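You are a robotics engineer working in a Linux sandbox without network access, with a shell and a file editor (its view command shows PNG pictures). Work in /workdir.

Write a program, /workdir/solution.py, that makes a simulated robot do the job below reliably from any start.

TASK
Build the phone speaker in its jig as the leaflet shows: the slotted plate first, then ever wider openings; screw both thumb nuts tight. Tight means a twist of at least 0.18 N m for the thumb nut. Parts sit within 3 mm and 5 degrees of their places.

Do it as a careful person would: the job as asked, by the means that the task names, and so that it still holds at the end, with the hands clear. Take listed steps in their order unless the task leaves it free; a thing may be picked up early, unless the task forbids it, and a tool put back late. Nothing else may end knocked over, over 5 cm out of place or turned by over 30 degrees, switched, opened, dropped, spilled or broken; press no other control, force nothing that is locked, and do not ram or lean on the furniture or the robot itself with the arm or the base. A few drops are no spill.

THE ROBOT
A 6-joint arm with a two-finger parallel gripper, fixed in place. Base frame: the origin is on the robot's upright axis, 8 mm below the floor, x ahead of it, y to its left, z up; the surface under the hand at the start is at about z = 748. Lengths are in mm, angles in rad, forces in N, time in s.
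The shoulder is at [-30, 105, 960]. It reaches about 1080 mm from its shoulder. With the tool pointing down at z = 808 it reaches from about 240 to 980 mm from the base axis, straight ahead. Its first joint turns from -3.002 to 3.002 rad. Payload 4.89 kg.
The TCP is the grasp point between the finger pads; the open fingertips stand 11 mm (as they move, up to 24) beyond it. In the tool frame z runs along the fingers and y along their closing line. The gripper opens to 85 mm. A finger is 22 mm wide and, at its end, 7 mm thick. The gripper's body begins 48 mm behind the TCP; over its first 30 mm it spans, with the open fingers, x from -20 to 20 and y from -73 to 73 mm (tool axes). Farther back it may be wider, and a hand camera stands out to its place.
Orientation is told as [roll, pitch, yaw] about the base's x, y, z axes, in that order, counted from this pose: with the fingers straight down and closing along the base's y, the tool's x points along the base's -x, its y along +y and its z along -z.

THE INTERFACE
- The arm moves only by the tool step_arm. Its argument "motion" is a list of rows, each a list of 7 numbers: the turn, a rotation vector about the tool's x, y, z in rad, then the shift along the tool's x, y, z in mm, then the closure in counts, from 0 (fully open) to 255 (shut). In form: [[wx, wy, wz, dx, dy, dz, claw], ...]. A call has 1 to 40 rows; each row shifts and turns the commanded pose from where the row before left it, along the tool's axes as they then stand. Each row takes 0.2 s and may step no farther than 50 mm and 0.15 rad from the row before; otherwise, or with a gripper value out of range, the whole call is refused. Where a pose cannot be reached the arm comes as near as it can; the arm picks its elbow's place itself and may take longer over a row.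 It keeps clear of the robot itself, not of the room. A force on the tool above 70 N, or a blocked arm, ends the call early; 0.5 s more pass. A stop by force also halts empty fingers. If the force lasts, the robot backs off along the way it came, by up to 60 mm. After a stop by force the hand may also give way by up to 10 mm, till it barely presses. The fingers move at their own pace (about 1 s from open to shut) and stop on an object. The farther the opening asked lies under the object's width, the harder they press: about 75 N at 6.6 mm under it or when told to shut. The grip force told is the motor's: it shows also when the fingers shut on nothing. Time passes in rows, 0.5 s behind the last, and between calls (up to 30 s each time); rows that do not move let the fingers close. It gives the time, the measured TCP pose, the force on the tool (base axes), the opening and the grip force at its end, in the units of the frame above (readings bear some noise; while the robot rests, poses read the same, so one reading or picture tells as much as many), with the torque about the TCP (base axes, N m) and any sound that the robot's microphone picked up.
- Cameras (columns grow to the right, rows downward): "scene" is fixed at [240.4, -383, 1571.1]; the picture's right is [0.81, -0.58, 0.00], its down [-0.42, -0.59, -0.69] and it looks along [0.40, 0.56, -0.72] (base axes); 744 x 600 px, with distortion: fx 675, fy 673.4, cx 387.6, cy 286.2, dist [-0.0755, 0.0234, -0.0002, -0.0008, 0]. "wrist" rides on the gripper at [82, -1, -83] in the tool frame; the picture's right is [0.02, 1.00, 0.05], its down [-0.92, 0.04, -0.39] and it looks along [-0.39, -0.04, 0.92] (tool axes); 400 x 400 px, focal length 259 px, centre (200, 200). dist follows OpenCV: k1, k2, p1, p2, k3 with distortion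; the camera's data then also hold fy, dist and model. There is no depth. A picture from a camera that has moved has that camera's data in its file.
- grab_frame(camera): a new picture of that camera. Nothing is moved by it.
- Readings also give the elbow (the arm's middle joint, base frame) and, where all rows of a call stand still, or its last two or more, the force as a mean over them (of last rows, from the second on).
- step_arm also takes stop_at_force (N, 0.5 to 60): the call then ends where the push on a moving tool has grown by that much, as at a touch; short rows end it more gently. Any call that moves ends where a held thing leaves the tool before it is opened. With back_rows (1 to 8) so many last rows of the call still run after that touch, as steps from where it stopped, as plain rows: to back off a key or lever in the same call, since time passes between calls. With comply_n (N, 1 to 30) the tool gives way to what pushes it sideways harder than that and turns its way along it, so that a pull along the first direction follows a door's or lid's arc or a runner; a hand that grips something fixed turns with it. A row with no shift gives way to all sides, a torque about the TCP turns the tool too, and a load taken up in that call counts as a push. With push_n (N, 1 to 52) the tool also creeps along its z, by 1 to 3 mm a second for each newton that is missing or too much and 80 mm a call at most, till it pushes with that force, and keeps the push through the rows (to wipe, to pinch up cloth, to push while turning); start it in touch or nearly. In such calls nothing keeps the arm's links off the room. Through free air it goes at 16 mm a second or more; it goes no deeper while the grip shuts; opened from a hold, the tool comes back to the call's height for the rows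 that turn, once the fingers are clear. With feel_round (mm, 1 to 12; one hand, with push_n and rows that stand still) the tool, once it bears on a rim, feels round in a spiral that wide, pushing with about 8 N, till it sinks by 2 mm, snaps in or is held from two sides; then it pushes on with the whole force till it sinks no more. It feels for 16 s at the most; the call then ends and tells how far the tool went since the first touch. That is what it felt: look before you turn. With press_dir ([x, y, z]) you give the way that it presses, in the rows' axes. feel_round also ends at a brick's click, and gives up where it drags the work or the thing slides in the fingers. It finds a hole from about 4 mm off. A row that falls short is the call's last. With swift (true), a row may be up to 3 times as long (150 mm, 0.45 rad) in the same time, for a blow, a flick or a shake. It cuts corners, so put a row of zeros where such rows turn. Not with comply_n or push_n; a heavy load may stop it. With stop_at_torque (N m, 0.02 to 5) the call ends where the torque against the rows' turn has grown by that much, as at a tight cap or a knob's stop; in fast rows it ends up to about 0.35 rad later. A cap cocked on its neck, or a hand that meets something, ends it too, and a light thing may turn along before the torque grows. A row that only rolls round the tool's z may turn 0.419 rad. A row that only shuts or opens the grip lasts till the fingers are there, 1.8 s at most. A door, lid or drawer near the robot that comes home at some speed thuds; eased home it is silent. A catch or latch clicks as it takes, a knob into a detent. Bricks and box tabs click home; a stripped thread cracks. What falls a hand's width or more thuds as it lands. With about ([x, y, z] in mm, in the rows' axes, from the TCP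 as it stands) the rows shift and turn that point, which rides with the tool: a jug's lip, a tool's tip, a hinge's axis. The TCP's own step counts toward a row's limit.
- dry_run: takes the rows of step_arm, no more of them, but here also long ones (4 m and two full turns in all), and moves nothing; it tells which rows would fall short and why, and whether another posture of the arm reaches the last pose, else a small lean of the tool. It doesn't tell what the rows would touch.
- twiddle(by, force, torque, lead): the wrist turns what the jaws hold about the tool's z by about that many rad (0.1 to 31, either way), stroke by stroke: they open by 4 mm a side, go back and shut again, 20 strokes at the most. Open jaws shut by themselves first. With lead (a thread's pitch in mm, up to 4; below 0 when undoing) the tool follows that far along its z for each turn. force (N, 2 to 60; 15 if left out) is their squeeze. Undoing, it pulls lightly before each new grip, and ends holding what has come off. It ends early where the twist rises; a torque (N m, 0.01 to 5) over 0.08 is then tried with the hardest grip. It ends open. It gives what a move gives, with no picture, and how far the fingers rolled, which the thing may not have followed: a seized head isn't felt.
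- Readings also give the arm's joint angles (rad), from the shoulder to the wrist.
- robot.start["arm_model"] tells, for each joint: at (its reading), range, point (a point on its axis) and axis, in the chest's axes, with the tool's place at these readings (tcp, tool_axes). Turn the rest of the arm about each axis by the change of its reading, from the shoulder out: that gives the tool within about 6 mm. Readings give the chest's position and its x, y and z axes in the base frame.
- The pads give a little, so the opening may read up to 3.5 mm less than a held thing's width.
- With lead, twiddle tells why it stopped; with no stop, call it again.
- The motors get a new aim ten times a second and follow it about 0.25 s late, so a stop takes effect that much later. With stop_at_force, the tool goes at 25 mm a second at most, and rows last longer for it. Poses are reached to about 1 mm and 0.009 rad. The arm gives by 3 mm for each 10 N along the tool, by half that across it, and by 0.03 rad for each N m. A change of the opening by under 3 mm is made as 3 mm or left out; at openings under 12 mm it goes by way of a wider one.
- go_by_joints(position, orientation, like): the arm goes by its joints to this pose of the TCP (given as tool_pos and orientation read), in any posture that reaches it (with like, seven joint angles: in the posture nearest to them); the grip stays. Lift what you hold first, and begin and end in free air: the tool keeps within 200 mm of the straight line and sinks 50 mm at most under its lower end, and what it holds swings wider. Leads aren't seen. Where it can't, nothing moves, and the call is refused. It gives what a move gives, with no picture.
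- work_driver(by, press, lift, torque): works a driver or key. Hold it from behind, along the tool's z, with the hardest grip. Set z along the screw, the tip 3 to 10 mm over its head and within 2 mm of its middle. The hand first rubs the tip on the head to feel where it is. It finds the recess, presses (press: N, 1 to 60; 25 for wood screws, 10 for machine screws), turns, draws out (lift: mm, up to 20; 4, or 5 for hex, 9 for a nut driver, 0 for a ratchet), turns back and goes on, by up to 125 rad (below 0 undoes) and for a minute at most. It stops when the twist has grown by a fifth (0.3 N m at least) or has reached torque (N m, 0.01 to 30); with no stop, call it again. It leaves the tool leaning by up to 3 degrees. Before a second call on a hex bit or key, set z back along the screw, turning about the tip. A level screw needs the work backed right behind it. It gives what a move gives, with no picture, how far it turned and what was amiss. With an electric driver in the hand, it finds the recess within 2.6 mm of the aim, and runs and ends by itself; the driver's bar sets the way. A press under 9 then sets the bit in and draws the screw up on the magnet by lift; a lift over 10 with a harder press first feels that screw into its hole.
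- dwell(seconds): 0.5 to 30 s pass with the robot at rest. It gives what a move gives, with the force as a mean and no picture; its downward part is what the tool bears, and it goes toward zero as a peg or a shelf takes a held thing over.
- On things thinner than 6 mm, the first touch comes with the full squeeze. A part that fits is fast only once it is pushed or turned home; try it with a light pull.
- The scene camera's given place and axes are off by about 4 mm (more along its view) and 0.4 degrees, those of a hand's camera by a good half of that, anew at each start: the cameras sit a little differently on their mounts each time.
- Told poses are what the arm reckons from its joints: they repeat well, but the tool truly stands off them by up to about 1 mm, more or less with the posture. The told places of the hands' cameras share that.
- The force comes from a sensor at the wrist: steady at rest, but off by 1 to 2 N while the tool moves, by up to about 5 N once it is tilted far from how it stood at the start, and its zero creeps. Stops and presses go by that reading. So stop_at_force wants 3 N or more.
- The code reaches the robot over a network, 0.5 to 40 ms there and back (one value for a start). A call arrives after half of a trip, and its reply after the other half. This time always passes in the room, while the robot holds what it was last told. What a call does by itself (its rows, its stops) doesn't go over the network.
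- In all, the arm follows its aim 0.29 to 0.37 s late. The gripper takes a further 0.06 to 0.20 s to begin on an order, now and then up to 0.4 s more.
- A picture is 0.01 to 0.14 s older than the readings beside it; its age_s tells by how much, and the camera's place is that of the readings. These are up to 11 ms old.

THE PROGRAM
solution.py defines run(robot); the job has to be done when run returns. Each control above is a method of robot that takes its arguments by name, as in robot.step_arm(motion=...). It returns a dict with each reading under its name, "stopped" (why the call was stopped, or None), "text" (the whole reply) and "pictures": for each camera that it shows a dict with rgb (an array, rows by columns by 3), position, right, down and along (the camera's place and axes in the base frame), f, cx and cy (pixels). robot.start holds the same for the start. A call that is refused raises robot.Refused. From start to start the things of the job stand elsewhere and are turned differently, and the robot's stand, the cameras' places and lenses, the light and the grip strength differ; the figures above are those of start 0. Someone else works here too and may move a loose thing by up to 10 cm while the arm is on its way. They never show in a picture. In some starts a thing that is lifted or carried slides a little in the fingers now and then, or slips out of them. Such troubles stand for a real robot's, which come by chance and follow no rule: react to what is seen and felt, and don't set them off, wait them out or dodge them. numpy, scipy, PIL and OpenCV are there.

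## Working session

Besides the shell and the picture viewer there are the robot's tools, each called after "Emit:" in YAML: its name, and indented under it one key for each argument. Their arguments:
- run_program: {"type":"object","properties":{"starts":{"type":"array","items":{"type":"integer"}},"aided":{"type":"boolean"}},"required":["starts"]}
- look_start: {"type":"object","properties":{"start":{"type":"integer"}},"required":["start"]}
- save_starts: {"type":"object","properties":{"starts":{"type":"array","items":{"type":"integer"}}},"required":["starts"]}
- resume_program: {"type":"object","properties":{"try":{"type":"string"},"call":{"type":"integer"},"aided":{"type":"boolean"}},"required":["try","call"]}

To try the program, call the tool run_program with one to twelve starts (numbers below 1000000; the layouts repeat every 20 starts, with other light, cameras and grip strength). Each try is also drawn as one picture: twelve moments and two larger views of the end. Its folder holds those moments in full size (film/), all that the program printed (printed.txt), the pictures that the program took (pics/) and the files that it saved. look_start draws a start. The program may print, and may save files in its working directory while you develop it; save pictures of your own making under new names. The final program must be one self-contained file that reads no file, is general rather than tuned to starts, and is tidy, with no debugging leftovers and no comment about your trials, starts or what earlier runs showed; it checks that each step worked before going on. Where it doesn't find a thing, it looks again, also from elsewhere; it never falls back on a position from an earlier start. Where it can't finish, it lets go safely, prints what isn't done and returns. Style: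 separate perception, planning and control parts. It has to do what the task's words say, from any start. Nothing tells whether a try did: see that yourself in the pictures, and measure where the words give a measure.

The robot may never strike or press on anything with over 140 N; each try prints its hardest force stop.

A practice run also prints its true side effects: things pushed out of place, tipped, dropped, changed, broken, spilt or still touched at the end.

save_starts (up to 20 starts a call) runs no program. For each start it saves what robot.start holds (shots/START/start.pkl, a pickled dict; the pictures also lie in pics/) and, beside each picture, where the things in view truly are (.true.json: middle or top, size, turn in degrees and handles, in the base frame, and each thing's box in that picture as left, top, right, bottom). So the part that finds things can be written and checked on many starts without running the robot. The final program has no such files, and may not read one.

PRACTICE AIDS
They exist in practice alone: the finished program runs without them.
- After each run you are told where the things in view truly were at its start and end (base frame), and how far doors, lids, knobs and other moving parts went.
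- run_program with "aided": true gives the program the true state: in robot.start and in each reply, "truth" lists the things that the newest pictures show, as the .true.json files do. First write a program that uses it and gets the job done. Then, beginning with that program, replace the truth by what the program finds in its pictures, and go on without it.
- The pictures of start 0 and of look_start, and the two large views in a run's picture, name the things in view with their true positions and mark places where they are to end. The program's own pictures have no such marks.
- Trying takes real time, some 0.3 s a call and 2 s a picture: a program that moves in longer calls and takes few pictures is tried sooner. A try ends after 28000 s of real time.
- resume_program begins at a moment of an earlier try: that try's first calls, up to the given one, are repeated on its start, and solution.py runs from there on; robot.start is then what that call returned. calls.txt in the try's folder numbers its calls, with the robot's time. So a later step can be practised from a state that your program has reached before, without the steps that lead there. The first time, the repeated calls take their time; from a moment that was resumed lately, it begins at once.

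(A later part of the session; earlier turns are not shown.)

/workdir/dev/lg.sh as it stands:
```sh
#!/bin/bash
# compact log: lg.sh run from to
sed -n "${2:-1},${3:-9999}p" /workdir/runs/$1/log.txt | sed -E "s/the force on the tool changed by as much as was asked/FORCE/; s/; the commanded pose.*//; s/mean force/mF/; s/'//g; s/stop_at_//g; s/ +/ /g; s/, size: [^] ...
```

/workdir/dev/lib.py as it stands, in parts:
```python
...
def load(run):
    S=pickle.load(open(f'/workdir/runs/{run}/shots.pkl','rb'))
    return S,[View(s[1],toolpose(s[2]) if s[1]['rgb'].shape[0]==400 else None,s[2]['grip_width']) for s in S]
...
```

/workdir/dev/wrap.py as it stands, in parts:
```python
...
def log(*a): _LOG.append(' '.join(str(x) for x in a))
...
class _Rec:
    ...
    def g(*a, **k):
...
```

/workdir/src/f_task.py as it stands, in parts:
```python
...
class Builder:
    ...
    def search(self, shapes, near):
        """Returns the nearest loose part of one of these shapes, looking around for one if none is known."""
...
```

Emit:
run_program:
  starts: [128,129,130,131,132,133]

```text
start 128: the program ran to its end; ended at 736 s after 489 calls; force stops 0; side effects: none; picture: runs/017_start128/film.png
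truly, at the start (base frame, mm): phone slot plate middle [648.0, -85.0, 781.0], turned -73.0 degrees; horn plate middle [830.0, 115.0, 780.0], turned -97.0 degrees; horn plate middle [827.0, 314.0, 780.0], turned -100.0 degrees; horn plate middle [762.0, -114.0, 780.0], turned -94.0 degrees; horn plate middle [861.0, -78.0, 780.0], turned -98.0 degrees; horn plate middle [621.0, 301.0, 780.0], turned -57.0 degrees; horn plate middle [717.0, 307.0, 780.0], turned 111.0 degrees; horn plate middle [747.0, 98.0, 780.0], turned -86.0 degrees; thumb nut middle [692.0, 417.0, 775.0], turned -65.0 degrees; thumb nut middle [698.0, -212.0, 775.0], turned -105.0 degrees; speaker back middle [648.0, 91.0, 815.0], turned -86.0 degrees; grey project board middle [736.0, 97.0, 763.0], turned -86.0 degrees
truly, at the end (base frame, mm): phone slot plate middle [648.0, 91.0, 786.0], turned -87.0 degrees; horn plate middle [647.0, 91.0, 796.0], turned -87.0 degrees; horn plate middle [648.0, 91.0, 805.0], turned -87.0 degrees; horn plate middle [648.0, 92.0, 813.0], turned -88.0 degrees; horn plate middle [648.0, 92.0, 822.0], turned -87.0 degrees; horn plate middle [648.0, 92.0, 831.0], turned -87.0 degrees; horn plate middle [648.0, 92.0, 840.0], turned 93.0 degrees; horn plate middle [648.0, 91.0, 848.0], turned -87.0 degrees; thumb nut middle [644.0, 157.0, 860.0], turned -24.0 degrees; thumb nut middle [651.0, 27.0, 859.0], turned -53.0 degrees; speaker back middle [648.0, 92.0, 815.0], turned -87.0 degrees; grey project board middle [736.0, 97.0, 763.0], turned -86.0 degrees; speaker leaflet middle [980.0, 112.0, 882.0], turned -86.0 degrees
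The speaker is built and both thumb nuts are tight.

start 129: the program ran to its end; ended at 680 s after 395 calls; force stops 0; side effects: none; picture: runs/017_start129/film.png
truly, at the start (base frame, mm): phone slot plate middle [611.0, -5.0, 764.0], turned -79.0 degrees; horn plate middle [708.0, 22.0, 763.0], turned -61.0 degrees; horn plate middle [508.0, 388.0, 763.0], turned -91.0 degrees; horn plate middle [703.0, 419.0, 763.0], turned 78.0 degrees; horn plate middle [589.0, 408.0, 763.0], turned -87.0 degrees; horn plate middle [795.0, 64.0, 763.0], turned -73.0 degrees; horn plate middle [754.0, 247.0, 763.0], turned 84.0 degrees; horn plate middle [652.0, 226.0, 763.0], turned 93.0 degrees; thumb nut middle [521.0, 526.0, 759.0], turned -128.0 degrees; thumb nut middle [700.0, -75.0, 759.0], turned -102.0 degrees; speaker back middle [569.0, 195.0, 796.0], turned -76.0 degrees; grey project board middle [651.0, 215.0, 747.0], turned -76.0 degrees
truly, at the end (base frame, mm): phone slot plate middle [569.0, 196.0, 769.0], turned -76.0 degrees; horn plate middle [569.0, 196.0, 779.0], turned -76.0 degrees; horn plate middle [568.0, 195.0, 787.0], turned -76.0 degrees; horn plate middle [568.0, 195.0, 795.0], turned 104.0 degrees; horn plate middle [569.0, 195.0, 804.0], turned -76.0 degrees; horn plate middle [569.0, 195.0, 812.0], turned -77.0 degrees; horn plate middle [569.0, 195.0, 820.0], turned 103.0 degrees; horn plate middle [569.0, 195.0, 829.0], turned 104.0 degrees; thumb nut middle [554.0, 256.0, 839.0], turned -96.0 degrees; thumb nut middle [583.0, 134.0, 839.0], turned -34.0 degrees; speaker back middle [569.0, 195.0, 796.0], turned -76.0 degrees; grey project board middle [651.0, 215.0, 747.0], turned -76.0 degrees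; speaker leaflet middle [901.0, 296.0, 866.0], turned -77.0 degrees
The speaker is built and both thumb nuts are tight.

start 130: the program ran to its end; ended at 706 s after 404 calls; force stops 0; side effects: none; picture: runs/017_start130/film.png
truly, at the start (base frame, mm): phone slot plate middle [792.0, -123.0, 768.0], turned 119.0 degrees; horn plate middle [620.0, 211.0, 767.0], turned 100.0 degrees; horn plate middle [663.0, 44.0, 767.0], turned 101.0 degrees; horn plate middle [521.0, 215.0, 767.0], turned 94.0 degrees; horn plate middle [595.0, -178.0, 767.0], turned 73.0 degrees; horn plate middle [707.0, 248.0, 767.0], turned -79.0 degrees; horn plate middle [694.0, -145.0, 767.0], turned -79.0 degrees; horn plate middle [732.0, 57.0, 767.0], turned -80.0 degrees; thumb nut middle [537.0, 315.0, 763.0], turned 110.0 degrees; thumb nut middle [662.0, -283.0, 763.0], turned 89.0 degrees
truly, at the end (base frame, mm): phone slot plate middle [569.0, 26.0, 773.0], turned -79.0 degrees; horn plate middle [569.0, 25.0, 783.0], turned 101.0 degrees; horn plate middle [569.0, 25.0, 791.0], turned 101.0 degrees; horn plate middle [569.0, 25.0, 799.0], turned 101.0 degrees; horn plate middle [569.0, 25.0, 808.0], turned 101.0 degrees; horn plate middle [569.0, 25.0, 816.0], turned -79.0 degrees; horn plate middle [570.0, 25.0, 825.0], turned -79.0 degrees; horn plate middle [569.0, 25.0, 833.0], turned -79.0 degrees; thumb nut middle [557.0, 86.0, 844.0], turned 72.0 degrees; thumb nut middle [581.0, -36.0, 844.0], turned 88.0 degrees; speaker back middle [569.0, 25.0, 800.0], turned -79.0 degrees; grey project board middle [652.0, 42.0, 751.0], turned -79.0 degrees; speaker leaflet middle [913.0, 75.0, 871.0], turned -80.0 degrees
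The speaker is built and both thumb nuts are tight.

start 131: the program ran to its end; ended at 650 s after 406 calls; force stops 0; side effects: none; picture: runs/017_start131/film.png
truly, at the start (base frame, mm): phone slot plate middle [644.0, 266.0, 768.0], turned -87.0 degrees; horn plate middle [658.0, -127.0, 767.0], turned -98.0 degrees; horn plate middle [661.0, 77.0, 767.0], turned -73.0 degrees; horn plate middle [570.0, -93.0, 767.0], turned -101.0 degrees; horn plate middle [744.0, 81.0, 767.0], turned 93.0 degrees; horn plate middle [734.0, 271.0, 767.0], turned -87.0 degrees; horn plate middle [750.0, -119.0, 767.0], turned 75.0 degrees; horn plate middle [564.0, 256.0, 767.0], turned -81.0 degrees; thumb nut middle [580.0, 379.0, 763.0], turned -125.0 degrees; thumb nut middle [614.0, -232.0, 763.0], turned 48.0 degrees
truly, at the end (base frame, mm): phone slot plate middle [567.0, 71.0, 773.0], turned -87.0 degrees; horn plate middle [567.0, 71.0, 783.0], turned -87.0 degrees; horn plate middle [567.0, 71.0, 791.0], turned -87.0 degrees; horn plate middle [567.0, 72.0, 799.0], turned -87.0 degrees; horn plate middle [567.0, 71.0, 808.0], turned 93.0 degrees; horn plate middle [567.0, 71.0, 816.0], turned -87.0 degrees; horn plate middle [567.0, 71.0, 824.0], turned 93.0 degrees; horn plate middle [567.0, 71.0, 832.0], turned -87.0 degrees; thumb nut middle [570.0, 9.0, 843.0], turned -48.0 degrees; thumb nut middle [564.0, 133.0, 843.0], turned 153.0 degrees; speaker back middle [567.0, 71.0, 800.0], turned -87.0 degrees; grey project board middle [650.0, 76.0, 751.0], turned -87.0 degrees; speaker leaflet middle [906.0, 71.0, 871.0], turned -87.0 degrees
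The speaker is built and both thumb nuts are tight.

start 132: the program ran to its end; ended at 626 s after 375 calls; force stops 0; side effects: none; picture: runs/017_start132/film.png
truly, at the start (base frame, mm): phone slot plate middle [771.0, 40.0, 778.0], turned -91.0 degrees; horn plate middle [696.0, -342.0, 776.0], turned 88.0 degrees; horn plate middle [599.0, 95.0, 776.0], turned 66.0 degrees; horn plate middle [746.0, -154.0, 776.0], turned 87.0 degrees; horn plate middle [530.0, -288.0, 776.0], turned -111.0 degrees; horn plate middle [670.0, 78.0, 776.0], turned -111.0 degrees; horn plate middle [613.0, -325.0, 776.0], turned -91.0 degrees; horn plate middle [640.0, -115.0, 776.0], turned -108.0 degrees; thumb nut middle [646.0, 215.0, 772.0], turned 81.0 degrees; thumb nut middle [525.0, -439.0, 772.0], turned -84.0 degrees; speaker back middle [554.0, -97.0, 811.0], turned -101.0 degrees; grey project board middle [641.0, -114.0, 759.0], turned -101.0 degrees
truly, at the end (base frame, mm): phone slot plate middle [554.0, -98.0, 783.0], turned -101.0 degrees; horn plate middle [554.0, -97.0, 793.0], turned 79.0 degrees; horn plate middle [554.0, -97.0, 802.0], turned 79.0 degrees; horn plate middle [554.0, -97.0, 810.0], turned 79.0 degrees; horn plate middle [554.0, -97.0, 819.0], turned -101.0 degrees; horn plate middle [554.0, -97.0, 828.0], turned -101.0 degrees; horn plate middle [554.0, -97.0, 837.0], turned 79.0 degrees; horn plate middle [554.0, -98.0, 846.0], turned -101.0 degrees; thumb nut middle [567.0, -33.0, 857.0], turned -138.0 degrees; thumb nut middle [541.0, -162.0, 857.0], turned 80.0 degrees; speaker back middle [554.0, -97.0, 811.0], turned -101.0 degrees; grey project board middle [641.0, -114.0, 759.0], turned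 -101.0 degrees; speaker leaflet middle [881.0, -159.0, 878.0], turned -101.0 degrees
The speaker is built and both thumb nuts are tight.

start 133: the program ran to its end; ended at 692 s after 420 calls; force stops 0; side effects: none; picture: runs/017_start133/film.png
truly, at the start (base frame, mm): phone slot plate middle [855.0, 161.0, 764.0], turned -87.0 degrees; horn plate middle [800.0, -240.0, 762.0], turned 80.0 degrees; horn plate middle [644.0, 165.0, 762.0], turned 70.0 degrees; horn plate middle [827.0, -40.0, 762.0], turned 70.0 degrees; horn plate middle [734.0, -4.0, 762.0], turned 93.0 degrees; horn plate middle [756.0, 165.0, 762.0], turned 88.0 degrees; horn plate middle [689.0, -233.0, 762.0], turned 66.0 degrees; horn plate middle [592.0, -191.0, 761.0], turned 88.0 degrees; thumb nut middle [736.0, 271.0, 758.0], turned 72.0 degrees; thumb nut middle [607.0, -349.0, 758.0], turned -4.0 degrees; speaker back middle [634.0, -16.0, 797.0], turned -99.0 degrees; grey project board middle [720.0, -30.0, 745.0], turned -99.0 degrees
truly, at the end (base frame, mm): phone slot plate middle [634.0, -16.0, 768.0], turned -100.0 degrees; horn plate middle [635.0, -16.0, 778.0], turned 80.0 degrees; horn plate middle [634.0, -15.0, 787.0], turned 80.0 degrees; horn plate middle [635.0, -16.0, 795.0], turned 81.0 degrees; horn plate middle [635.0, -16.0, 804.0], turned 80.0 degrees; horn plate middle [635.0, -16.0, 813.0], turned 81.0 degrees; horn plate middle [634.0, -16.0, 821.0], turned 81.0 degrees; horn plate middle [635.0, -16.0, 830.0], turned 80.0 degrees; thumb nut middle [645.0, 48.0, 841.0], turned -129.0 degrees; thumb nut middle [623.0, -80.0, 841.0], turned -167.0 degrees; speaker back middle [634.0, -16.0, 797.0], turned -99.0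 degrees; grey project board middle [720.0, -30.0, 745.0], turned -99.0 degrees; speaker leaflet middle [988.0, -33.0, 865.0], turned -99.0 degrees
The speaker is built and both thumb nuts are tight.
```

```bash
cd /workdir && python dev/sum.py runs/017_*; cat dev/tq.py
```

```text
== 017_start128 real 2157 |0 |1 |2 |3 |4 |5 |6 |7 |nut1 stop#235 stop#238 ~~~~~~~~T ~T T=0.46 stop#358 |nut-1 stop#379 stop#387 ~~~~~~~~T T=0.49 stop#486
== 017_start129 real 1333 |0 |1 |2 |3 |4 |5 |6 |7 |nut1 h(-1.0 -0.3 2.3 p0.3 s0.78)#224 stop#227 stop#235 ~~~~~~~T T=0.5 stop#296 |nut-1 [refit thumb nut is not where i s66 l544] h(-1.4 -0.3 2.1 p-1.6 s0.86)#325 stop#332 stop#335 ~~~~~~~T T=0.45 stop#392
== 017_start130 real 1499 |0 |1 |2 |3 |4 |5 |6 |7 |nut1 stop#223 stop#226 ~~~~~~~~T ~T T=0.51 stop#297 |nut-1 stop#320 stop#323 ~~~~~~~~T ~T T=0.57 stop#401
== 017_start131 real 1237 |0 |1 |2 |3 |4 |5 |6 |7 |nut1 [refit thumb nut is not where i s59 l436] stop#245 stop#249 ~~~~~~T T=0.46 stop#301 |nut-1 stop#327 LEFT SOUND:T[0.0,0.01,0.01] w16.8 g0.1 heard: thud  [start_thread stopped in row 12 s74 l591] stop#346 stop#349 ~~~~~~T T=0.46 stop#403
== 017_start132 real 1203 |0 |1 |2 |3 |4 |5 |6 |7 |nut1 stop#223 stop#227 ~~~~~~~T T=0.47 stop#284 |nut-1 h(-1.6 0.1 2.6 p1.3 s0.98)#303 stop#307 stop#312 ~~~~~~~T T=0.57 stop#372
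== 017_start133 real 1383 |0 |1 |2 |3 |4 |5 |6 |7 |nut1 stop#226 stop#230 ~~~~~~T ~T T=0.95 stop#320 |nut-1 stop#338 stop#341 ~~~~~~~T T=0.97 stop#417
import sys,re
for d in sys.argv[1:]:
    L=open(d+'/log.txt').read().splitlines(); o=[]; on=False
    for i,l in enumerate(L):
        if l.startswith('RAMP'): o.append('\n   '+l[:250]); continue
        if l.startswith('>> tighten'): on=True; o.append('\n   ')
        if l.startswith('<< tighten') or l.startswith('!! tighten'): on=False
        if on and l.startswith('  #') and ' T[' in l:
            T=re.search(r' T\[[^]]*,([-\d.]+)\]',l).group(1); g=float(re.search(r' g([\d.]+)',l).group(1))
            if 'push_n' in l: o.append('~'+T+('!' if 'grew' in l else ''))
            elif g>5 and ('step2' in l or 'step3' in l): o.append(T.replace('0.','.'))
    print(d[5:],*o)
```

View /workdir/runs/017_start128/film.png

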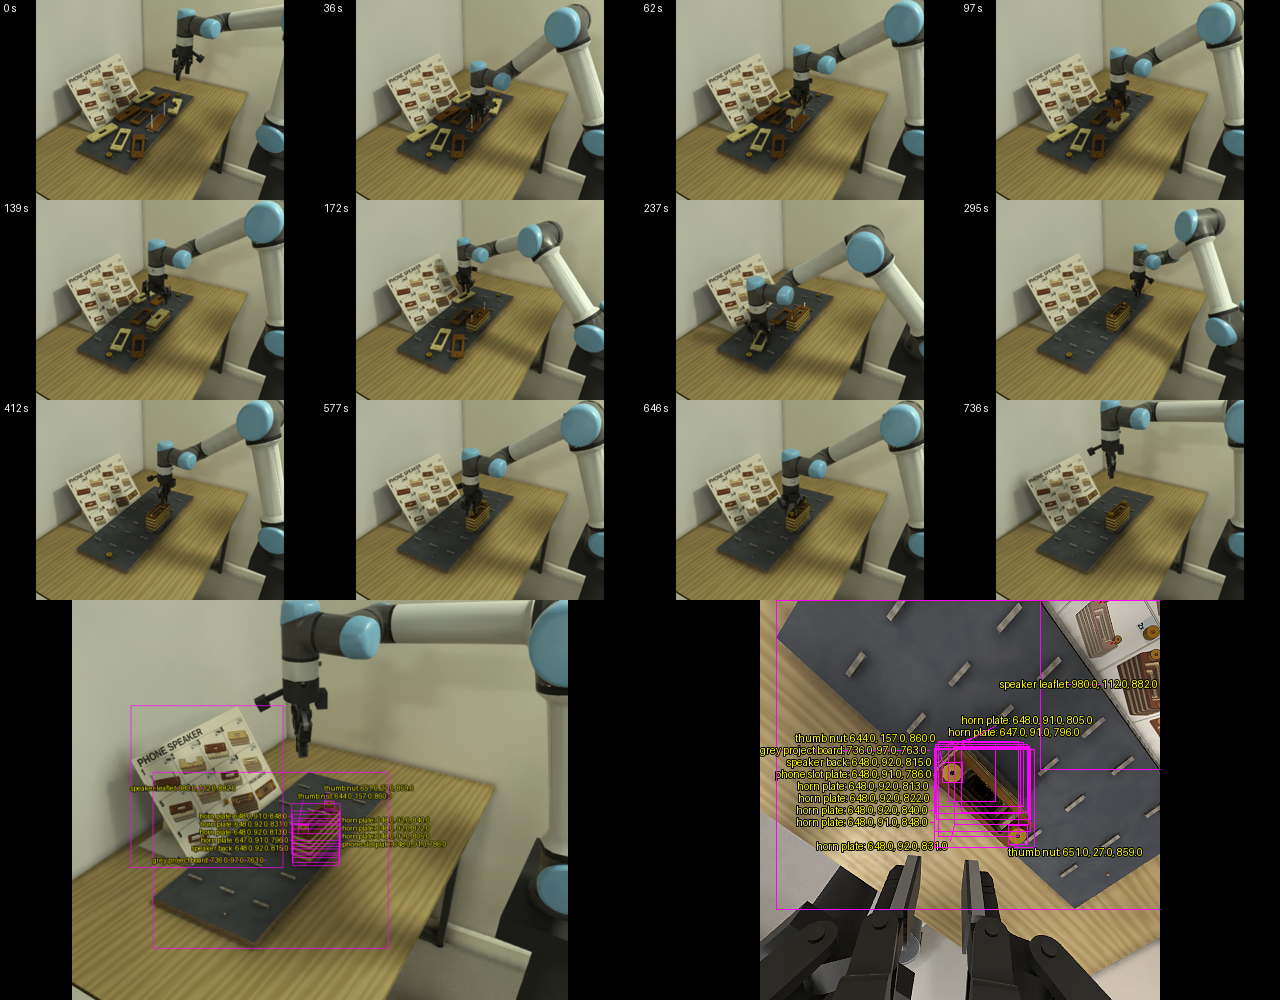

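```bash
cd /workdir && sed -i "s/('step2' in l or 'step3' in l)/('step1 ' in l)/" dev/tq.py && python dev/tq.py runs/017_*; grep -n "<< tighten" runs/017_start133/log.txt
```

```text
017_start128 
    .01 ~0.03 .01 ~0.04 .02 ~0.04 .02 ~0.03 .02 ~0.04 .0 ~0.04 .01 ~-0.1! .1 .13 .09 .09 .09 .11 .12 .13 .11 .13 .13 .14 .12 .16 .13 .14 .16 .16 .17 .17 .18 .19 .16 .2 .2 .21 .23 .19 .26 .22 .22 .23 .26 .25 .26 .26 .27 .27 .26 .3 .27 .25 .37 .29 .3 .3 .32 .35 .33 .34 .37 .36 .4 .43 .39 .35 .03 ~-0.33! .25 .46 
    .02 ~0.03 .03 ~0.03 .01 ~0.04 .02 ~0.05 .01 ~0.05 .03 ~0.05 .04 ~-0.04! .12 .12 .12 .13 .13 .12 .14 .15 .16 .16 .15 .18 .18 .21 .16 .2 .21 .18 .22 .21 .2 .22 .22 .23 .27 .26 .23 .34 .25 .27 .3 .35 .31 .33 .38 .36 .35 .34 .35 .42 .42 .36 .47 .34 .49
017_start129 
    .02 ~0.04 .03 ~0.03 .0 ~0.03 .02 ~0.04 .02 ~0.03 .0 ~-0.12! .2 .21 .24 .22 .27 .28 .31 .36 .39 .42 .44 .44 .44 .5 
    .01 ~0.05 .01 ~0.04 -.01 ~0.03 .01 ~0.03 .03 ~0.03 .01 ~-0.14! .19 .24 .22 .28 .29 .3 .37 .4 .39 .45
017_start130 
    .03 ~0.04 .0 ~0.02 .02 ~0.04 .03 ~0.02 .0 ~0.03 .02 ~0.04 .02 ~-0.14! .0 ~-0.14! .2 .23 .26 .24 .28 .31 .34 .34 .36 .42 .44 .43 .51 
    .05 ~0.03 .0 ~0.04 -.01 ~0.05 .01 ~0.02 .02 ~0.02 -.01 ~0.02 .01 ~-0.08! .14 .17 .17 .19 .02 ~-0.16! .22 .26 .28 .34 .28 .36 .4 .39 .27 .44 .42 .31 .44 .57
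017_start131 
    .0 ~0.02 .0 ~0.02 .0 ~0.01 .01 ~0.01 .02 ~-0.09! .16 .2 .17 .2 .27 .26 .31 .36 .38 .36 .38 .46 
    .02 ~0.03 .02 ~0.03 .02 ~0.02 .02 ~0.03 -.01 ~-0.1! .18 .19 .22 .21 .21 .27 .27 .31 .35 .39 .38 .41 .45 .45 .46
017_start132 
    .02 ~0.02 .0 ~0.03 -.01 ~0.01 .0 ~0.02 -.01 ~0.03 .0 ~-0.15! .17 .21 .25 .28 .28 .25 .27 .37 .42 .31 .47 
    .0 ~0.02 .01 ~0.02 .0 ~0.01 .0 ~0.03 .02 ~0.02 .0 ~-0.13! .16 .2 .25 .24 .3 .2 .28 .38 .35 .34 .38 .36 .57
017_start133 
    .0 ~0.01 -.01 ~0.01 -.03 ~0.01 -.03 ~0.0 -.02 ~-0.07! .06 .07 .01 ~-0.13! .09 .1 .1 .12 .1 .1 .1 .1 .12 .11 .12 .14 .14 .12 .12 .11 .12 .12 .13 .13 .12 .12 .13 .12 .12 .12 .13 .14 .15 .16 .16 .16 .13 .13 .14 .15 .13 .14 .15 .14 .15 .39 .95 
    .0 ~0.03 .0 ~0.02 .01 ~0.03 -.01 ~0.01 .02 ~0.09 .02 ~-0.11! .1 .11 .1 .11 .11 .12 .09 .11 .13 .12 .11 .12 .13 .1 .13 .15 .14 .14 .15 .13 .15 .17 .16 .17 .18 .18 .17 .19 .2 .97
537:<< tighten None 
662:<< tighten None 
```

```bash
cd /workdir && grep -l RAMP runs/*/log.txt; grep -h RAMP runs/*/log.txt | cut -c1-420 | head -20; dev/lg.sh 017_start133 522 545 200; dev/lg.sh 017_start133 652 668 200
```

```text
runs/012_start104/log.txt
runs/012_start105/log.txt
runs/012_start106/log.txt
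runs/012_start108/log.txt
runs/012_start109/log.txt
runs/012_start110/log.txt
RAMP
RAMP
RAMP
RAMP
RAMP
RAMP
 #302 t469.1 step1 p[623.8,-80.1,862.5] o[-0.004,0.0,0.26] F[-0.8,-0.4,0.9] T[0.03,-0.12,0.16] w24.3 g72.4 
 #303 t470.0 step1 p[623.8,-80.1,862.5] o[-0.003,0.0,0.21] F[-1.1,-0.6,0.8] T[0.05,-0.16,0.16] w24.3 g72.4 
 #304 t470.9 step1 p[623.8,-80.1,862.5] o[-0.004,0.0,0.159] F[-1.2,-0.3,0.4] T[0.03,-0.19,0.16] w24.3 g72.3 
 #305 t471.8 step1 p[623.8,-80.1,862.5] o[-0.004,0.0,0.117] F[-1.7,-0.2,0.8] T[0.01,-0.24,0.13] w24.3 g72.1 
 #306 t472.7 step1 p[623.8,-80.1,862.5] o[-0.004,0.0,0.066] F[-1.6,-0.2,0.8] T[-0.01,-0.21,0.13] w24.3 g71.8 
 #307 t473.6 step1 p[623.8,-80.1,862.5] o[-0.003,0.0,0.014] F[-1.4,-0.1,0.5] T[-0.02,-0.21,0.14] w24.3 g72.8 
 #308 t474.5 step1 p[623.8,-80.1,862.5] o[-0.004,0.0,-0.037] F[-1.1,-0.5,0.6] T[0.06,-0.15,0.15] w24.3 g72.3 
 #309 t475.4 step1 p[623.8,-80.1,862.5] o[-0.002,0.0,-0.086] F[-1.3,-0.5,0.7] T[0.04,-0.19,0.13] w24.3 g72.5 
 #310 t476.3 step1 p[623.8,-80.1,862.5] o[-0.002,0.0,-0.136] F[-1.3,-0.4,0.7] T[0.04,-0.17,0.14] w24.3 g73.0 
 #311 t477.2 step1 p[623.8,-80.1,862.5] o[-0.002,0.0,-0.185] F[-1.2,-0.4,0.5] T[0.01,-0.19,0.15] w24.3 g72.8 
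 #312 t478.1 step1 p[623.8,-80.1,862.4] o[-0.002,0.0,-0.236] F[-1.4,-0.7,0.6] T[0.08,-0.19,0.14] w24.3 g72.4 
 #313 t479.0 step1 p[623.8,-80.1,862.4] o[-0.002,-0.002,-0.284] F[-1.1,-0.6,0.6] T[0.05,-0.14,0.15] w24.3 g72.5 
 #314 t479.9 step1 p[623.8,-80.1,862.4] o[-0.002,0.0,-0.326] F[-1.1,-0.4,0.8] T[0.02,-0.15,0.39] w24.3 g72.6 
 #315 t480.9 step1 p[623.8,-80.2,862.4] o[0.002,0.0,-0.363] F[-0.8,-0.9,0.5] T[-0.11,-0.12,0.95] w24.3 g73.7 
 #316 t482.2 step1 p[623.8,-80.3,862.4] o[0.002,0.0,-0.391] F[-1.0,0.2,0.7] T[-0.03,-0.15,-0.01] w35.2 g0.0 mF: [-1.05,-0.31,0.69]
<< tighten None 
>> nut_is_down [1]
 #317 t483.3 step2 p[623.8,-80.6,903.4] o[0.002,-0.002,-0.389] F[-1.1,-0.2,0.3] T[0.03,-0.16,-0.01] w35.2 g0.0 
 #318 t484.4 step2 p[623.8,-80.6,903.4] o[0.002,-0.002,-0.389] F[-1.0,-0.4,0.5] T[0.06,-0.14,-0.01] w14.1 g0.1 
 #319 t485.9 step4 {force: 4} p[623.8,-80.2,883.3] o[0.002,-0.002,-0.389] F[-1.4,-0.4,0.8] T[0.04,-0.2,0.0] w14.1 g0.1 
 #320 t489.5 step20 {force: 4} p[624.0,-80.5,872.2] o[0.002,0.0,-0.389] F[-1.2,-0.5,1.3] T[0.06,-0.17,0.0] w14.1 g0.0 stopped in row 16: FORCE
 #321 t490.6 step2 p[623.7,-80.4,913.0] o[0.002,-0.002,-0.389] F[-1.4,-0.4,0.5] T[0.05,-0.19,-0.01] w14.1 g0.0 
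<< nut_is_down True 
<< add_nut None 
 #404 t671.5 step1 p[644.9,47.6,862.4] o[0.002,0.0,0.688] F[-0.7,-0.2,0.5] T[-0.09,-0.13,0.17] w24.3 g73.2 
 #405 t672.5 step1 p[644.9,47.6,862.4] o[0.002,0.0,0.637] F[-0.7,-0.6,0.4] T[0.08,-0.09,0.16] w24.3 g72.5 
 #406 t673.4 step1 p[644.9,47.6,862.4] o[0.002,0.0,0.586] F[-1.1,-0.7,0.9] T[0.03,-0.11,0.17] w24.3 g72.7 
 #407 t674.3 step1 p[644.9,47.6,862.3] o[0.002,0.0,0.536] F[-0.8,-0.2,0.5] T[-0.04,-0.06,0.18] w24.3 g72.7 
 #408 t675.2 step1 p[644.9,47.6,862.3] o[0.002,0.0,0.487] F[-0.9,-0.7,0.6] T[0.11,-0.17,0.18] w24.3 g72.9 
 #409 t676.1 step1 p[644.9,47.6,862.3] o[0.002,0.0,0.436] F[-0.9,-0.8,0.5] T[0.03,-0.12,0.17] w24.3 g73.1 
 #410 t677.0 step1 p[644.9,47.5,862.3] o[0.001,0.0,0.388] F[-0.9,-0.2,0.9] T[-0.01,-0.14,0.19] w24.3 g72.8 
 #411 t677.9 step1 p[644.9,47.5,862.3] o[0.002,0.0,0.339] F[-1.2,-0.5,0.3] T[0.02,-0.17,0.2] w24.3 g72.7 
 #412 t678.8 step1 p[645.1,47.6,862.3] o[0.0,0.0,0.314] F[-0.3,-1.1,0.7] T[0.05,-0.1,0.97] w24.3 g74.1 
 #413 t680.1 step1 p[645.0,47.6,862.3] o[0.0,0.0,0.284] F[-1.0,0.0,0.6] T[0.01,-0.14,0.01] w35.2 g0.1 mF: [-0.98,-0.48,0.66]
<< tighten None 
>> nut_is_down [-1]
 #414 t681.2 step2 p[645.0,47.8,903.0] o[0.0,0.0,0.284] F[-1.0,-0.4,0.2] T[0.06,-0.13,-0.01] w35.2 g0.2 
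 #415 t682.7 step2 p[645.0,47.9,903.5] o[0.0,0.0,0.284] F[-0.9,0.0,0.1] T[0.0,-0.12,-0.02] w14.1 g0.1 
 #416 t684.2 step4 {force: 4} p[645.3,47.9,883.6] o[0.0,0.0,0.284] F[-1.1,-0.2,1.1] T[0.03,-0.14,0.01] w14.1 g0.0 
 #417 t687.8 step20 {force: 4} p[645.3,47.9,872.5] o[0.0,0.0,0.284] F[-1.1,-0.1,1.5] T[0.01,-0.18,0.0] w14.1 g0.1 stopped in row 15: FORCE
 #418 t688.9 step2 p[644.2,47.7,913.1] o[0.0,-0.002,0.284] F[-1.2,0.2,0.4] T[-0.03,-0.16,-0.01] w14.1 g0.2 
```

```bash
cd /workdir && cat dev/x4.py dev/x3.py | head -60; for r in 104 105 106 108 109 110; do echo == $r; awk '/RAMP/{f=1} f' runs/012_start$r/log.txt | grep -o " T\[[^]]*\] w[0-9.]* g[0-9.]*.*" | sed -E 's/ T\[[^,]*,[^,]*,([^]]*)\] w[0-9.]* g([0-9]*)[.0-9]*/\1/; s/mean force.*\]//' | tr '\n' ' ' | cut -c1-900; echo; done
```

```text
def run(robot):
    arm = Arm(robot); B = Builder(arm, survey(arm)); bench = B.bench; side = 1
    B.measure_stud(side, bench.stroke_yaw(side))
    held = B.pick(B.search(NUT, bench.stud_tip(side)))
    B.travel(arm.aim.raised(100)); arm.look()
    B.start_thread(held, side); B.nut_is_on(side)
    # side views of the nut on the stud
    for lean in (-0.5, -0.9):
        B.look_from(viewpoint(arm.mount, bench.stud_tip(side) + 5 * UP, 170.0, bench.heading, lean))
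    arm.move(arm.aim.raised(60))
    with suppress(StepFailed): B.tighten(side)
    B.nut_is_on(side)
_run0=run
def run(robot):
    B=_run0(robot); arm=B.arm; bench=B.bench; side=-1
    width = 2 * NUT_RADIUS * bench.scale
    top=bench.stud_tip(side); top[2]=bench.seat(NUT).pose.p[2]
    grip = tool_pose(top + (fingertip_reach(width) - 10.0 * bench.scale) * UP, bench.heading+0.5)
    B.travel(grip.raised(18)); arm.settle(grip,.9); arm.set_opening(0); log('RAMP')
    for i in range(22):
        arm.roll(0.1,step=0.05)
        if arm.twist>1.2 or arm.room_to_roll<0.2: break
    arm.set_opening(36); arm.move(arm.aim.raised(100))
== 104
0.33  0.41  0.43  0.43  0.62  0.58  0.56  0.67  0.91  0.91  0.89  0.86  0.91  1.21  0.02  0.0  

== 105
0.06  -0.06  0.2  0.7  0.53  0.42  0.3  0.16  0.04  -0.08  0.26  0.69  0.52  0.39  0.27  0.15  0.01  -0.07  0.38  0.6  0.51  0.34  0.0  -0.01  

== 106
1.04  0.91  0.76  0.6  0.44  0.27  0.12  0.86  1.03  0.9  0.74  0.58  0.43  0.24  0.25  0.93  1.02  0.89  0.71  0.57  0.39  0.18  0.01  0.0  

== 108
0.3  0.36  0.4  0.48  0.52  0.6  0.69  0.55  0.33  0.09  -0.16  0.47  0.75  0.81  0.88  0.92  0.97  1.07  1.14  1.19  1.25  -0.03  -0.04  

== 109
0.35  0.42  0.38  0.41  0.54  0.36  0.17  0.17  0.61  0.65  0.69  0.73  0.77  0.83  0.91  1.05  1.05  1.05  1.12  1.16  1.18  1.02  -0.01  -0.02  

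== 110
0.39  0.34  0.51  0.49  0.55  0.56  0.5  0.42  0.33  0.21  0.1  -0.07  0.44  0.66  0.52  0.46  0.36  0.25  0.14  -0.01  0.21  0.7  0.01  0.0  
```

```bash
cd /workdir && cat dev/turns.py; cat dev/nutz.py; python - <<'E'
import pickle
S=pickle.load(open('runs/016_start124/shots.pkl','rb'))
for t in S[-1][3]:
    if 'nut' in t['name'] or 'back' in t['name']: print(t)
E
```

```text
import sys,re,numpy as np
for d in sys.argv[1:]:
    L=open(d+'/log.txt').read().splitlines(); o=[]; tot=0; y0=0; cur=''
    sc=float(re.search(r'L([\d.]+) ',[l for l in L if l.startswith('<< survey')][0]).group(1))/160
    for i,l in enumerate(L):
        if l.startswith('RAMP'): break
        if l.startswith('>> '): cur=l.split()[1]
        if l.startswith('>> start_thread'): tot=0; zs=[]; sinks=[]
        if l.startswith(('<< tighten','!! tighten')): o.append('end %.2f'%(tot/2/np.pi)+' sinks '+' '.join(sinks)+'\n')
        if l.startswith('  #') and ' T[' in l:
            y=float(re.search(r' o\[[^]]*,([-\d.]+)\]',l).group(1)); g=float(re.search(r' g([\d.]+)',l).group(1)); z=float(re.search(r' p\[[^]]*,([\d.]+)\]',l).group(1))
            if cur=='start_thread' and "'stop_at_force': 4" in l: zs.append(z)
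            if 'push_n' in l or (cur=='tighten' and g>5 and 'step2' in l):
                if tot==0: o.append('entry %.1f'%(zs[0]-zs[-1]))
                tot+=(y0-y)%(2*np.pi)
                if 'push_n' in l: sinks.append('%.1f'%(z0-z))
                if 'grew' in l: o.append('stop %.2f'%(tot/2/np.pi))
            y0=y; z0=z
    print(d[5:],'scale %.3f protr %.2f\n'%(sc,7.3*sc),*o,end='')
import sys,re
for d in sys.argv[1:]:
    L=open(d+'/log.txt').read().splitlines(); o=[]
    sc=float(re.search(r'L([\d.]+) ',[l for l in L if l.startswith('<< survey')][0]).group(1))/160
    for i,l in enumerate(L):
        if l.startswith('<< find_stud ['): tip=[float(x) for x in re.findall(r'-?\d+\.\d*',l)][2]
        if l.startswith('<< pick'):
            m=re.search(r'w([\d.]+) g([\d.]+)',L[i-1])
            if 'nut' not in l:
                if 'plate 1' in l: o.append('plate w%s g%s'%m.groups())
                continue
            hz=[float(x) for x in re.findall(r'-?\d+\.\d*',l)][2]
            for j in range(i+1,len(L)):
                if L[j].startswith('!!'): break
                if "'stop_at_force': 4" in L[j]:
                    z=float(re.search(r' p\[[^]]*,([\d.]+)\]',L[j]).group(1)); o.append('| nut w%s g%s'%m.groups()+' ref-exp %.1f'%(z-tip-14*sc-hz)); break
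    print(d[5:],'scale %.3f'%sc,*o)
{'name': 'thumb nut', 'centre': [507.0, 704.0, 762.0], 'size': [26.0, 26.0, 14.0], 'yaw': -122.0, 'tilt': 180, 'foot_top_z': [755.0, 769.0]}
{'name': 'thumb nut', 'centre': [513.0, 429.0, 847.0], 'size': [26.0, 26.0, 14.0], 'yaw': 28.0, 'tilt': 0, 'foot_top_z': [840.0, 854.0]}
{'name': 'speaker back', 'centre': [474.0, 482.0, 802.0], 'size': [158.0, 55.0, 94.0], 'yaw': -54.0, 'tilt': 0, 'foot_top_z': [755.0, 849.0]}
```

```bash
cd /workdir && cat > dev/turns2.py <<'E'
import sys,re,numpy as np
import matplotlib; matplotlib.use('Agg')
E
python dev/turns2.py; cat > dev/turns2.py <<'E'
import sys,re,numpy as np
for d in sys.argv[1:]:
    L=open(d+'/log.txt').read().splitlines(); tot=0; y0=0; cur=''; pts=[]; g0=0
    sc=float(re.search(r'L([\d.]+) ',[l for l in L if l.startswith('<< survey')][0]).group(1))/160
    for i,l in enumerate(L):
        if l.startswith('>> '): cur=l.split()[1]
        if l.startswith('>> start_thread'): tot=0; pts=[]; free=[]
        if l.startswith(('<< tighten','!! tighten')) and len(pts)>3:
            P=np.array(pts); Q=P[P[:,1]<0.38] if P[-1,1]>0.7 else P
            k,c=np.polyfit(Q[:,0],Q[:,1],1)
            print(d[5:],'scale %.3f free %.3f slope %.3f Nm/rad  ramp0 %.2f turns  T=.18 at %.2f end %.2f Tend %.2f'%(sc,np.mean(free),k,-c/k/2/np.pi,(0.18-c)/k/2/np.pi,tot/2/np.pi,P[-1,1]))
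        if l.startswith('  #') and ' T[' in l:
            y=float(re.search(r' o\[[^]]*,([-\d.]+)\]',l).group(1)); g=float(re.search(r' g([\d.]+)',l).group(1)); T=float(re.search(r' T\[[^]]*,([-\d.]+)\]',l).group(1))
            if 'push_n' in l:
                tot+=(y0-y+0.05)%(2*np.pi)-0.05
                if 'grew' not in l: free.append(T)
            elif cur=='tighten' and g>5 and g0>5:
                tot+=(y0-y+1)%(2*np.pi)-1; pts.append((tot,T))
            y0=y; g0=g
E
python dev/turns2.py runs/017_* runs/015_* runs/016_*
```

```text
017_start128 scale 0.976 free 0.040 slope 0.108 Nm/rad  ramp0 6.70 turns  T=.18 at 6.97 end 7.26 Tend 0.46
017_start128 scale 0.976 free 0.041 slope 0.148 Nm/rad  ramp0 6.75 turns  T=.18 at 6.94 end 7.19 Tend 0.49
017_start129 scale 0.934 free 0.037 slope 0.485 Nm/rad  ramp0 6.02 turns  T=.18 at 6.08 end 6.18 Tend 0.50
017_start129 scale 0.934 free 0.038 slope 0.561 Nm/rad  ramp0 6.03 turns  T=.18 at 6.08 end 6.15 Tend 0.45
017_start130 scale 0.935 free 0.033 slope 0.481 Nm/rad  ramp0 7.19 turns  T=.18 at 7.25 end 7.35 Tend 0.51
017_start130 scale 0.935 free 0.033 slope 0.379 Nm/rad  ramp0 7.17 turns  T=.18 at 7.25 end 7.37 Tend 0.57
017_start131 scale 0.926 free 0.016 slope 0.531 Nm/rad  ramp0 4.95 turns  T=.18 at 5.00 end 5.08 Tend 0.46
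017_start131 scale 0.926 free 0.030 slope 0.456 Nm/rad  ramp0 4.96 turns  T=.18 at 5.02 end 5.13 Tend 0.46
017_start132 scale 0.981 free 0.022 slope 0.475 Nm/rad  ramp0 5.76 turns  T=.18 at 5.82 end 5.90 Tend 0.47
017_start132 scale 0.981 free 0.022 slope 0.484 Nm/rad  ramp0 5.77 turns  T=.18 at 5.82 end 5.91 Tend 0.57
017_start133 scale 0.967 free 0.008 slope 0.027 Nm/rad  ramp0 4.99 turns  T=.18 at 6.04 end 5.90 Tend 0.95
017_start133 scale 0.967 free 0.033 slope 0.066 Nm/rad  ramp0 5.37 turns  T=.18 at 5.81 end 5.82 Tend 0.97
015_start120 scale 0.981 free 0.010 slope 0.039 Nm/rad  ramp0 5.99 turns  T=.18 at 6.73 end 6.75 Tend 0.73
015_start121 scale 0.978 free 0.012 slope 0.469 Nm/rad  ramp0 5.01 turns  T=.18 at 5.07 end 5.17 Tend 0.46
015_start122 scale 0.984 free 0.012 slope 0.060 Nm/rad  ramp0 5.09 turns  T=.18 at 5.57 end 5.63 Tend 0.59
015_start122 scale 0.984 free -0.008 slope 0.092 Nm/rad  ramp0 5.20 turns  T=.18 at 5.51 end 5.55 Tend 0.64
015_start123 scale 0.941 free 0.046 slope 0.121 Nm/rad  ramp0 5.03 turns  T=.18 at 5.27 end 5.53 Tend 0.54
015_start123 scale 0.941 free 0.046 slope 0.335 Nm/rad  ramp0 5.26 turns  T=.18 at 5.35 end 5.50 Tend 0.53
016_start124 scale 0.991 free -0.003 slope 0.018 Nm/rad  ramp0 5.20 turns  T=.18 at 6.77 end 6.38 Tend 0.72
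016_start125 scale 0.955 free 0.020 slope 0.106 Nm/rad  ramp0 6.71 turns  T=.18 at 6.98 end 7.30 Tend 0.45
016_start126 scale 0.987 free 0.014 slope 0.035 Nm/rad  ramp0 6.64 turns  T=.18 at 7.45 end 7.44 Tend 0.55
016_start127 scale 0.999 free 0.052 slope 0.028 Nm/rad  ramp0 4.60 turns  T=.18 at 5.64 end 5.77 Tend 1.16
016_start127 scale 0.999 free 0.050 slope 0.072 Nm/rad  ramp0 5.11 turns  T=.18 at 5.51 end 5.72 Tend 1.76Traceback (most recent call last):
  File "/workdir/dev/turns2.py", line 2, in <module>
    import matplotlib; matplotlib.use('Agg')
    ^^^^^^^^^^^^^^^^^
ModuleNotFoundError: No module named 'matplotlib'
```

```bash
cd /workdir && python dev/turns.py runs/012_* runs/009_* 2>&1 | cut -c1-170; sed "s/('step1 ' in l)/('step2 ' in l or 'step3 ' in l)/" dev/tq.py > /tmp/tq.py; python /tmp/tq.py runs/012_* runs/009_* | cut -c1-260
```

```text
012_start102 scale 0.986 protr 7.20
012_start104 scale 0.990 protr 7.23
 entry 2.0 stop 5.75 end 5.79 sinks 0.9 0.9 0.9 0.8 1.3 1.0 0.2
 entry 2.0 stop 5.76 end 5.78 sinks 1.0 0.9 0.8 1.3 0.9 0.8 0.3
012_start105 scale 0.955 protr 6.97
 entry 1.0 stop 7.25 stop 7.30 end 7.66 sinks 1.4 1.1 0.9 0.9 1.0 0.9 1.3 1.1 0.1
 entry 0.8 stop 7.16 stop 7.29 end 7.52 sinks 1.0 1.0 1.0 1.0 1.0 1.0 1.4 0.9 0.1
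012_start106 scale 0.985 protr 7.19
 entry 1.1 stop 7.03 stop 7.28 end 7.45 sinks 1.1 1.2 1.0 0.8 1.1 0.9 0.8 0.8 -0.1
 entry 0.9 stop 6.93 stop 7.28 end 7.38 sinks 0.9 0.8 0.7 0.8 0.9 1.0 0.7 0.6 0.1
012_start108 scale 0.974 protr 7.11
 entry 0.8 stop 6.83 end 6.84 sinks 1.0 1.0 0.9 0.9 1.0 1.1 0.9 0.2
 entry 0.9 stop 6.79 end 6.80 sinks 1.0 1.0 0.9 0.7 0.9 1.1 1.0 0.4
012_start109 scale 0.934 protr 6.82
 entry 1.4 stop 6.07 end 6.13 sinks 0.8 0.8 1.0 0.6 0.9 0.6 0.7
 entry 1.5 stop 6.07 end 6.13 sinks 0.9 0.5 0.8 0.9 0.8 0.8 0.6
012_start110 scale 1.000 protr 7.30
 entry 1.8 stop 5.86 end 5.94 sinks 1.0 1.0 0.8 0.8 1.1 0.9 1.0
 entry 1.9 stop 5.85 end 5.88 sinks 1.0 0.8 1.0 1.1 0.9 0.8 0.5
012_start111 scale 0.925 protr 6.75
 entry 2.2 stop 4.99 end 5.02 sinks 1.0 1.2 1.0 0.9 1.0 0.5
009_start100 scale 0.981 protr 7.16
009_start101 scale 0.977 protr 7.13
009_start103 scale 0.941 protr 6.87
009_start7 scale 0.999 protr 7.29
012_start102
012_start104 
    ~0.03 ~0.04 ~0.03 ~0.06 ~0.04 ~-0.14! .18 .23 .32 
    ~0.02 ~0.03 ~0.04 ~0.03 ~0.05 ~-0.13! .25 .29 
   RAMP
012_start105 
    ~0.03 ~0.02 ~0.02 ~0.02 ~0.02 ~0.01 ~-0.09! ~-0.08! .1 .09 .1 .1 .09 .09 .11 .12 .13 .13 .12 .12 .13 .11 .12 .14 .13 .14 .15 .14 .13 .15 .46 
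    ~0.02 ~0.01 ~0.02 ~0.01 ~0.01 ~0.02 ~-0.08! .07 .1 .08 .09 .09 .11 ~-0.08! .1 .09 .11 .09 .12 .14 .1 .13 .12 .13 .13 .14 .12 .13 .52 
   RAMP
012_start106 
    ~0.04 ~0.04 ~0.03 ~0.04 ~0.03 ~0.04 ~-0.1! .13 .11 .13 .12 .14 .15 .13 .15 .16 .14 .17 .16 .15 .19 ~-0.15! .18 .19 .19 .19 .18 .19 .21 .21 .22 .23 .84 
    ~0.03 ~0.03 ~0.04 ~0.04 ~0.04 ~0.04 ~-0.04! .09 .07 .07 .08 .11 .1 .08 .08 .09 .11 .13 .12 .11 .11 .11 .12 .11 .13 .15 .15 .16 ~-0.12! .16 .16 .15 .21 .19 .21 .93 
   RAMP
012_start108 
    ~-0.02 ~-0.03 ~-0.03 ~-0.03 ~-0.03 ~-0.02 ~-0.24! .23 
    ~-0.02 ~-0.02 ~-0.03 ~-0.03 ~-0.02 ~-0.04 ~-0.24! .27 
   RAMP
012_start109 
    ~0.02 ~0.02 ~0.01 ~0.0 ~0.0 ~-0.08! .14 .2 .23 .29 
    ~0.01 ~0.01 ~0.01 ~0.01 ~0.01 ~-0.15! .12 .15 .18 .27 
   RAMP
012_start110 
    ~0.02 ~0.02 ~0.02 ~0.01 ~0.01 ~-0.11! .2 .1 .01 .14 .22 .27 
    ~0.03 ~0.01 ~0.04 ~0.02 ~0.02 ~-0.13! .24 .19 .34 
   RAMP
012_start111 
    ~0.02 ~0.02 ~0.02 ~0.03 ~-0.17! .23 .3
009_start100
009_start101
009_start103
009_start7
```

```bash
cd /workdir && python dev/turns.py runs/010_* runs/011_* runs/013_* 2>&1 | cut -c1-220; python /tmp/tq.py runs/010_* runs/011_* runs/013_* | cut -c1-400; ls runs | head -40 | tr '\n' ' '; for d in runs/00[1-8]*; do grep -c "tighten" $d/log.txt 2>/dev/null | tr '\n' ' '; done
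```

```text
Traceback (most recent call last):
  File "/workdir/dev/turns.py", line 14, in <module>
    if tot==0: o.append('entry %.1f'%(zs[0]-zs[-1]))
                                      ^^
NameError: name 'zs' is not defined. Did you mean: 'z'?
010_start100
011_start100
013_start104 
    ~0.04 ~0.03 ~0.02 ~0.02 ~0.01 ~-0.09! .12 .18 .19 .65
013_start105 
    ~0.02 ~0.02 ~0.01 ~0.01 ~0.01 ~0.02 ~-0.15! .17 .34
002_start7 003_start7 004_start0 004_start1 004_start13 004_start15 004_start18 004_start3 004_start4 004_start5 005_start7 008_start100 008_start101 008_start103 008_start107 009_start100 009_start101 009_start103 009_start7 010_start100 011_start100 012_start102 012_start104 012_start105 012_start106 012_start108 012_start109 012_start110 012_start111 013_start104 013_start105 014_start112 014_start113 014_start114 014_start115 014_start116 014_start117 014_start118 014_start119 015_start120 0 0 0 0 0 
```

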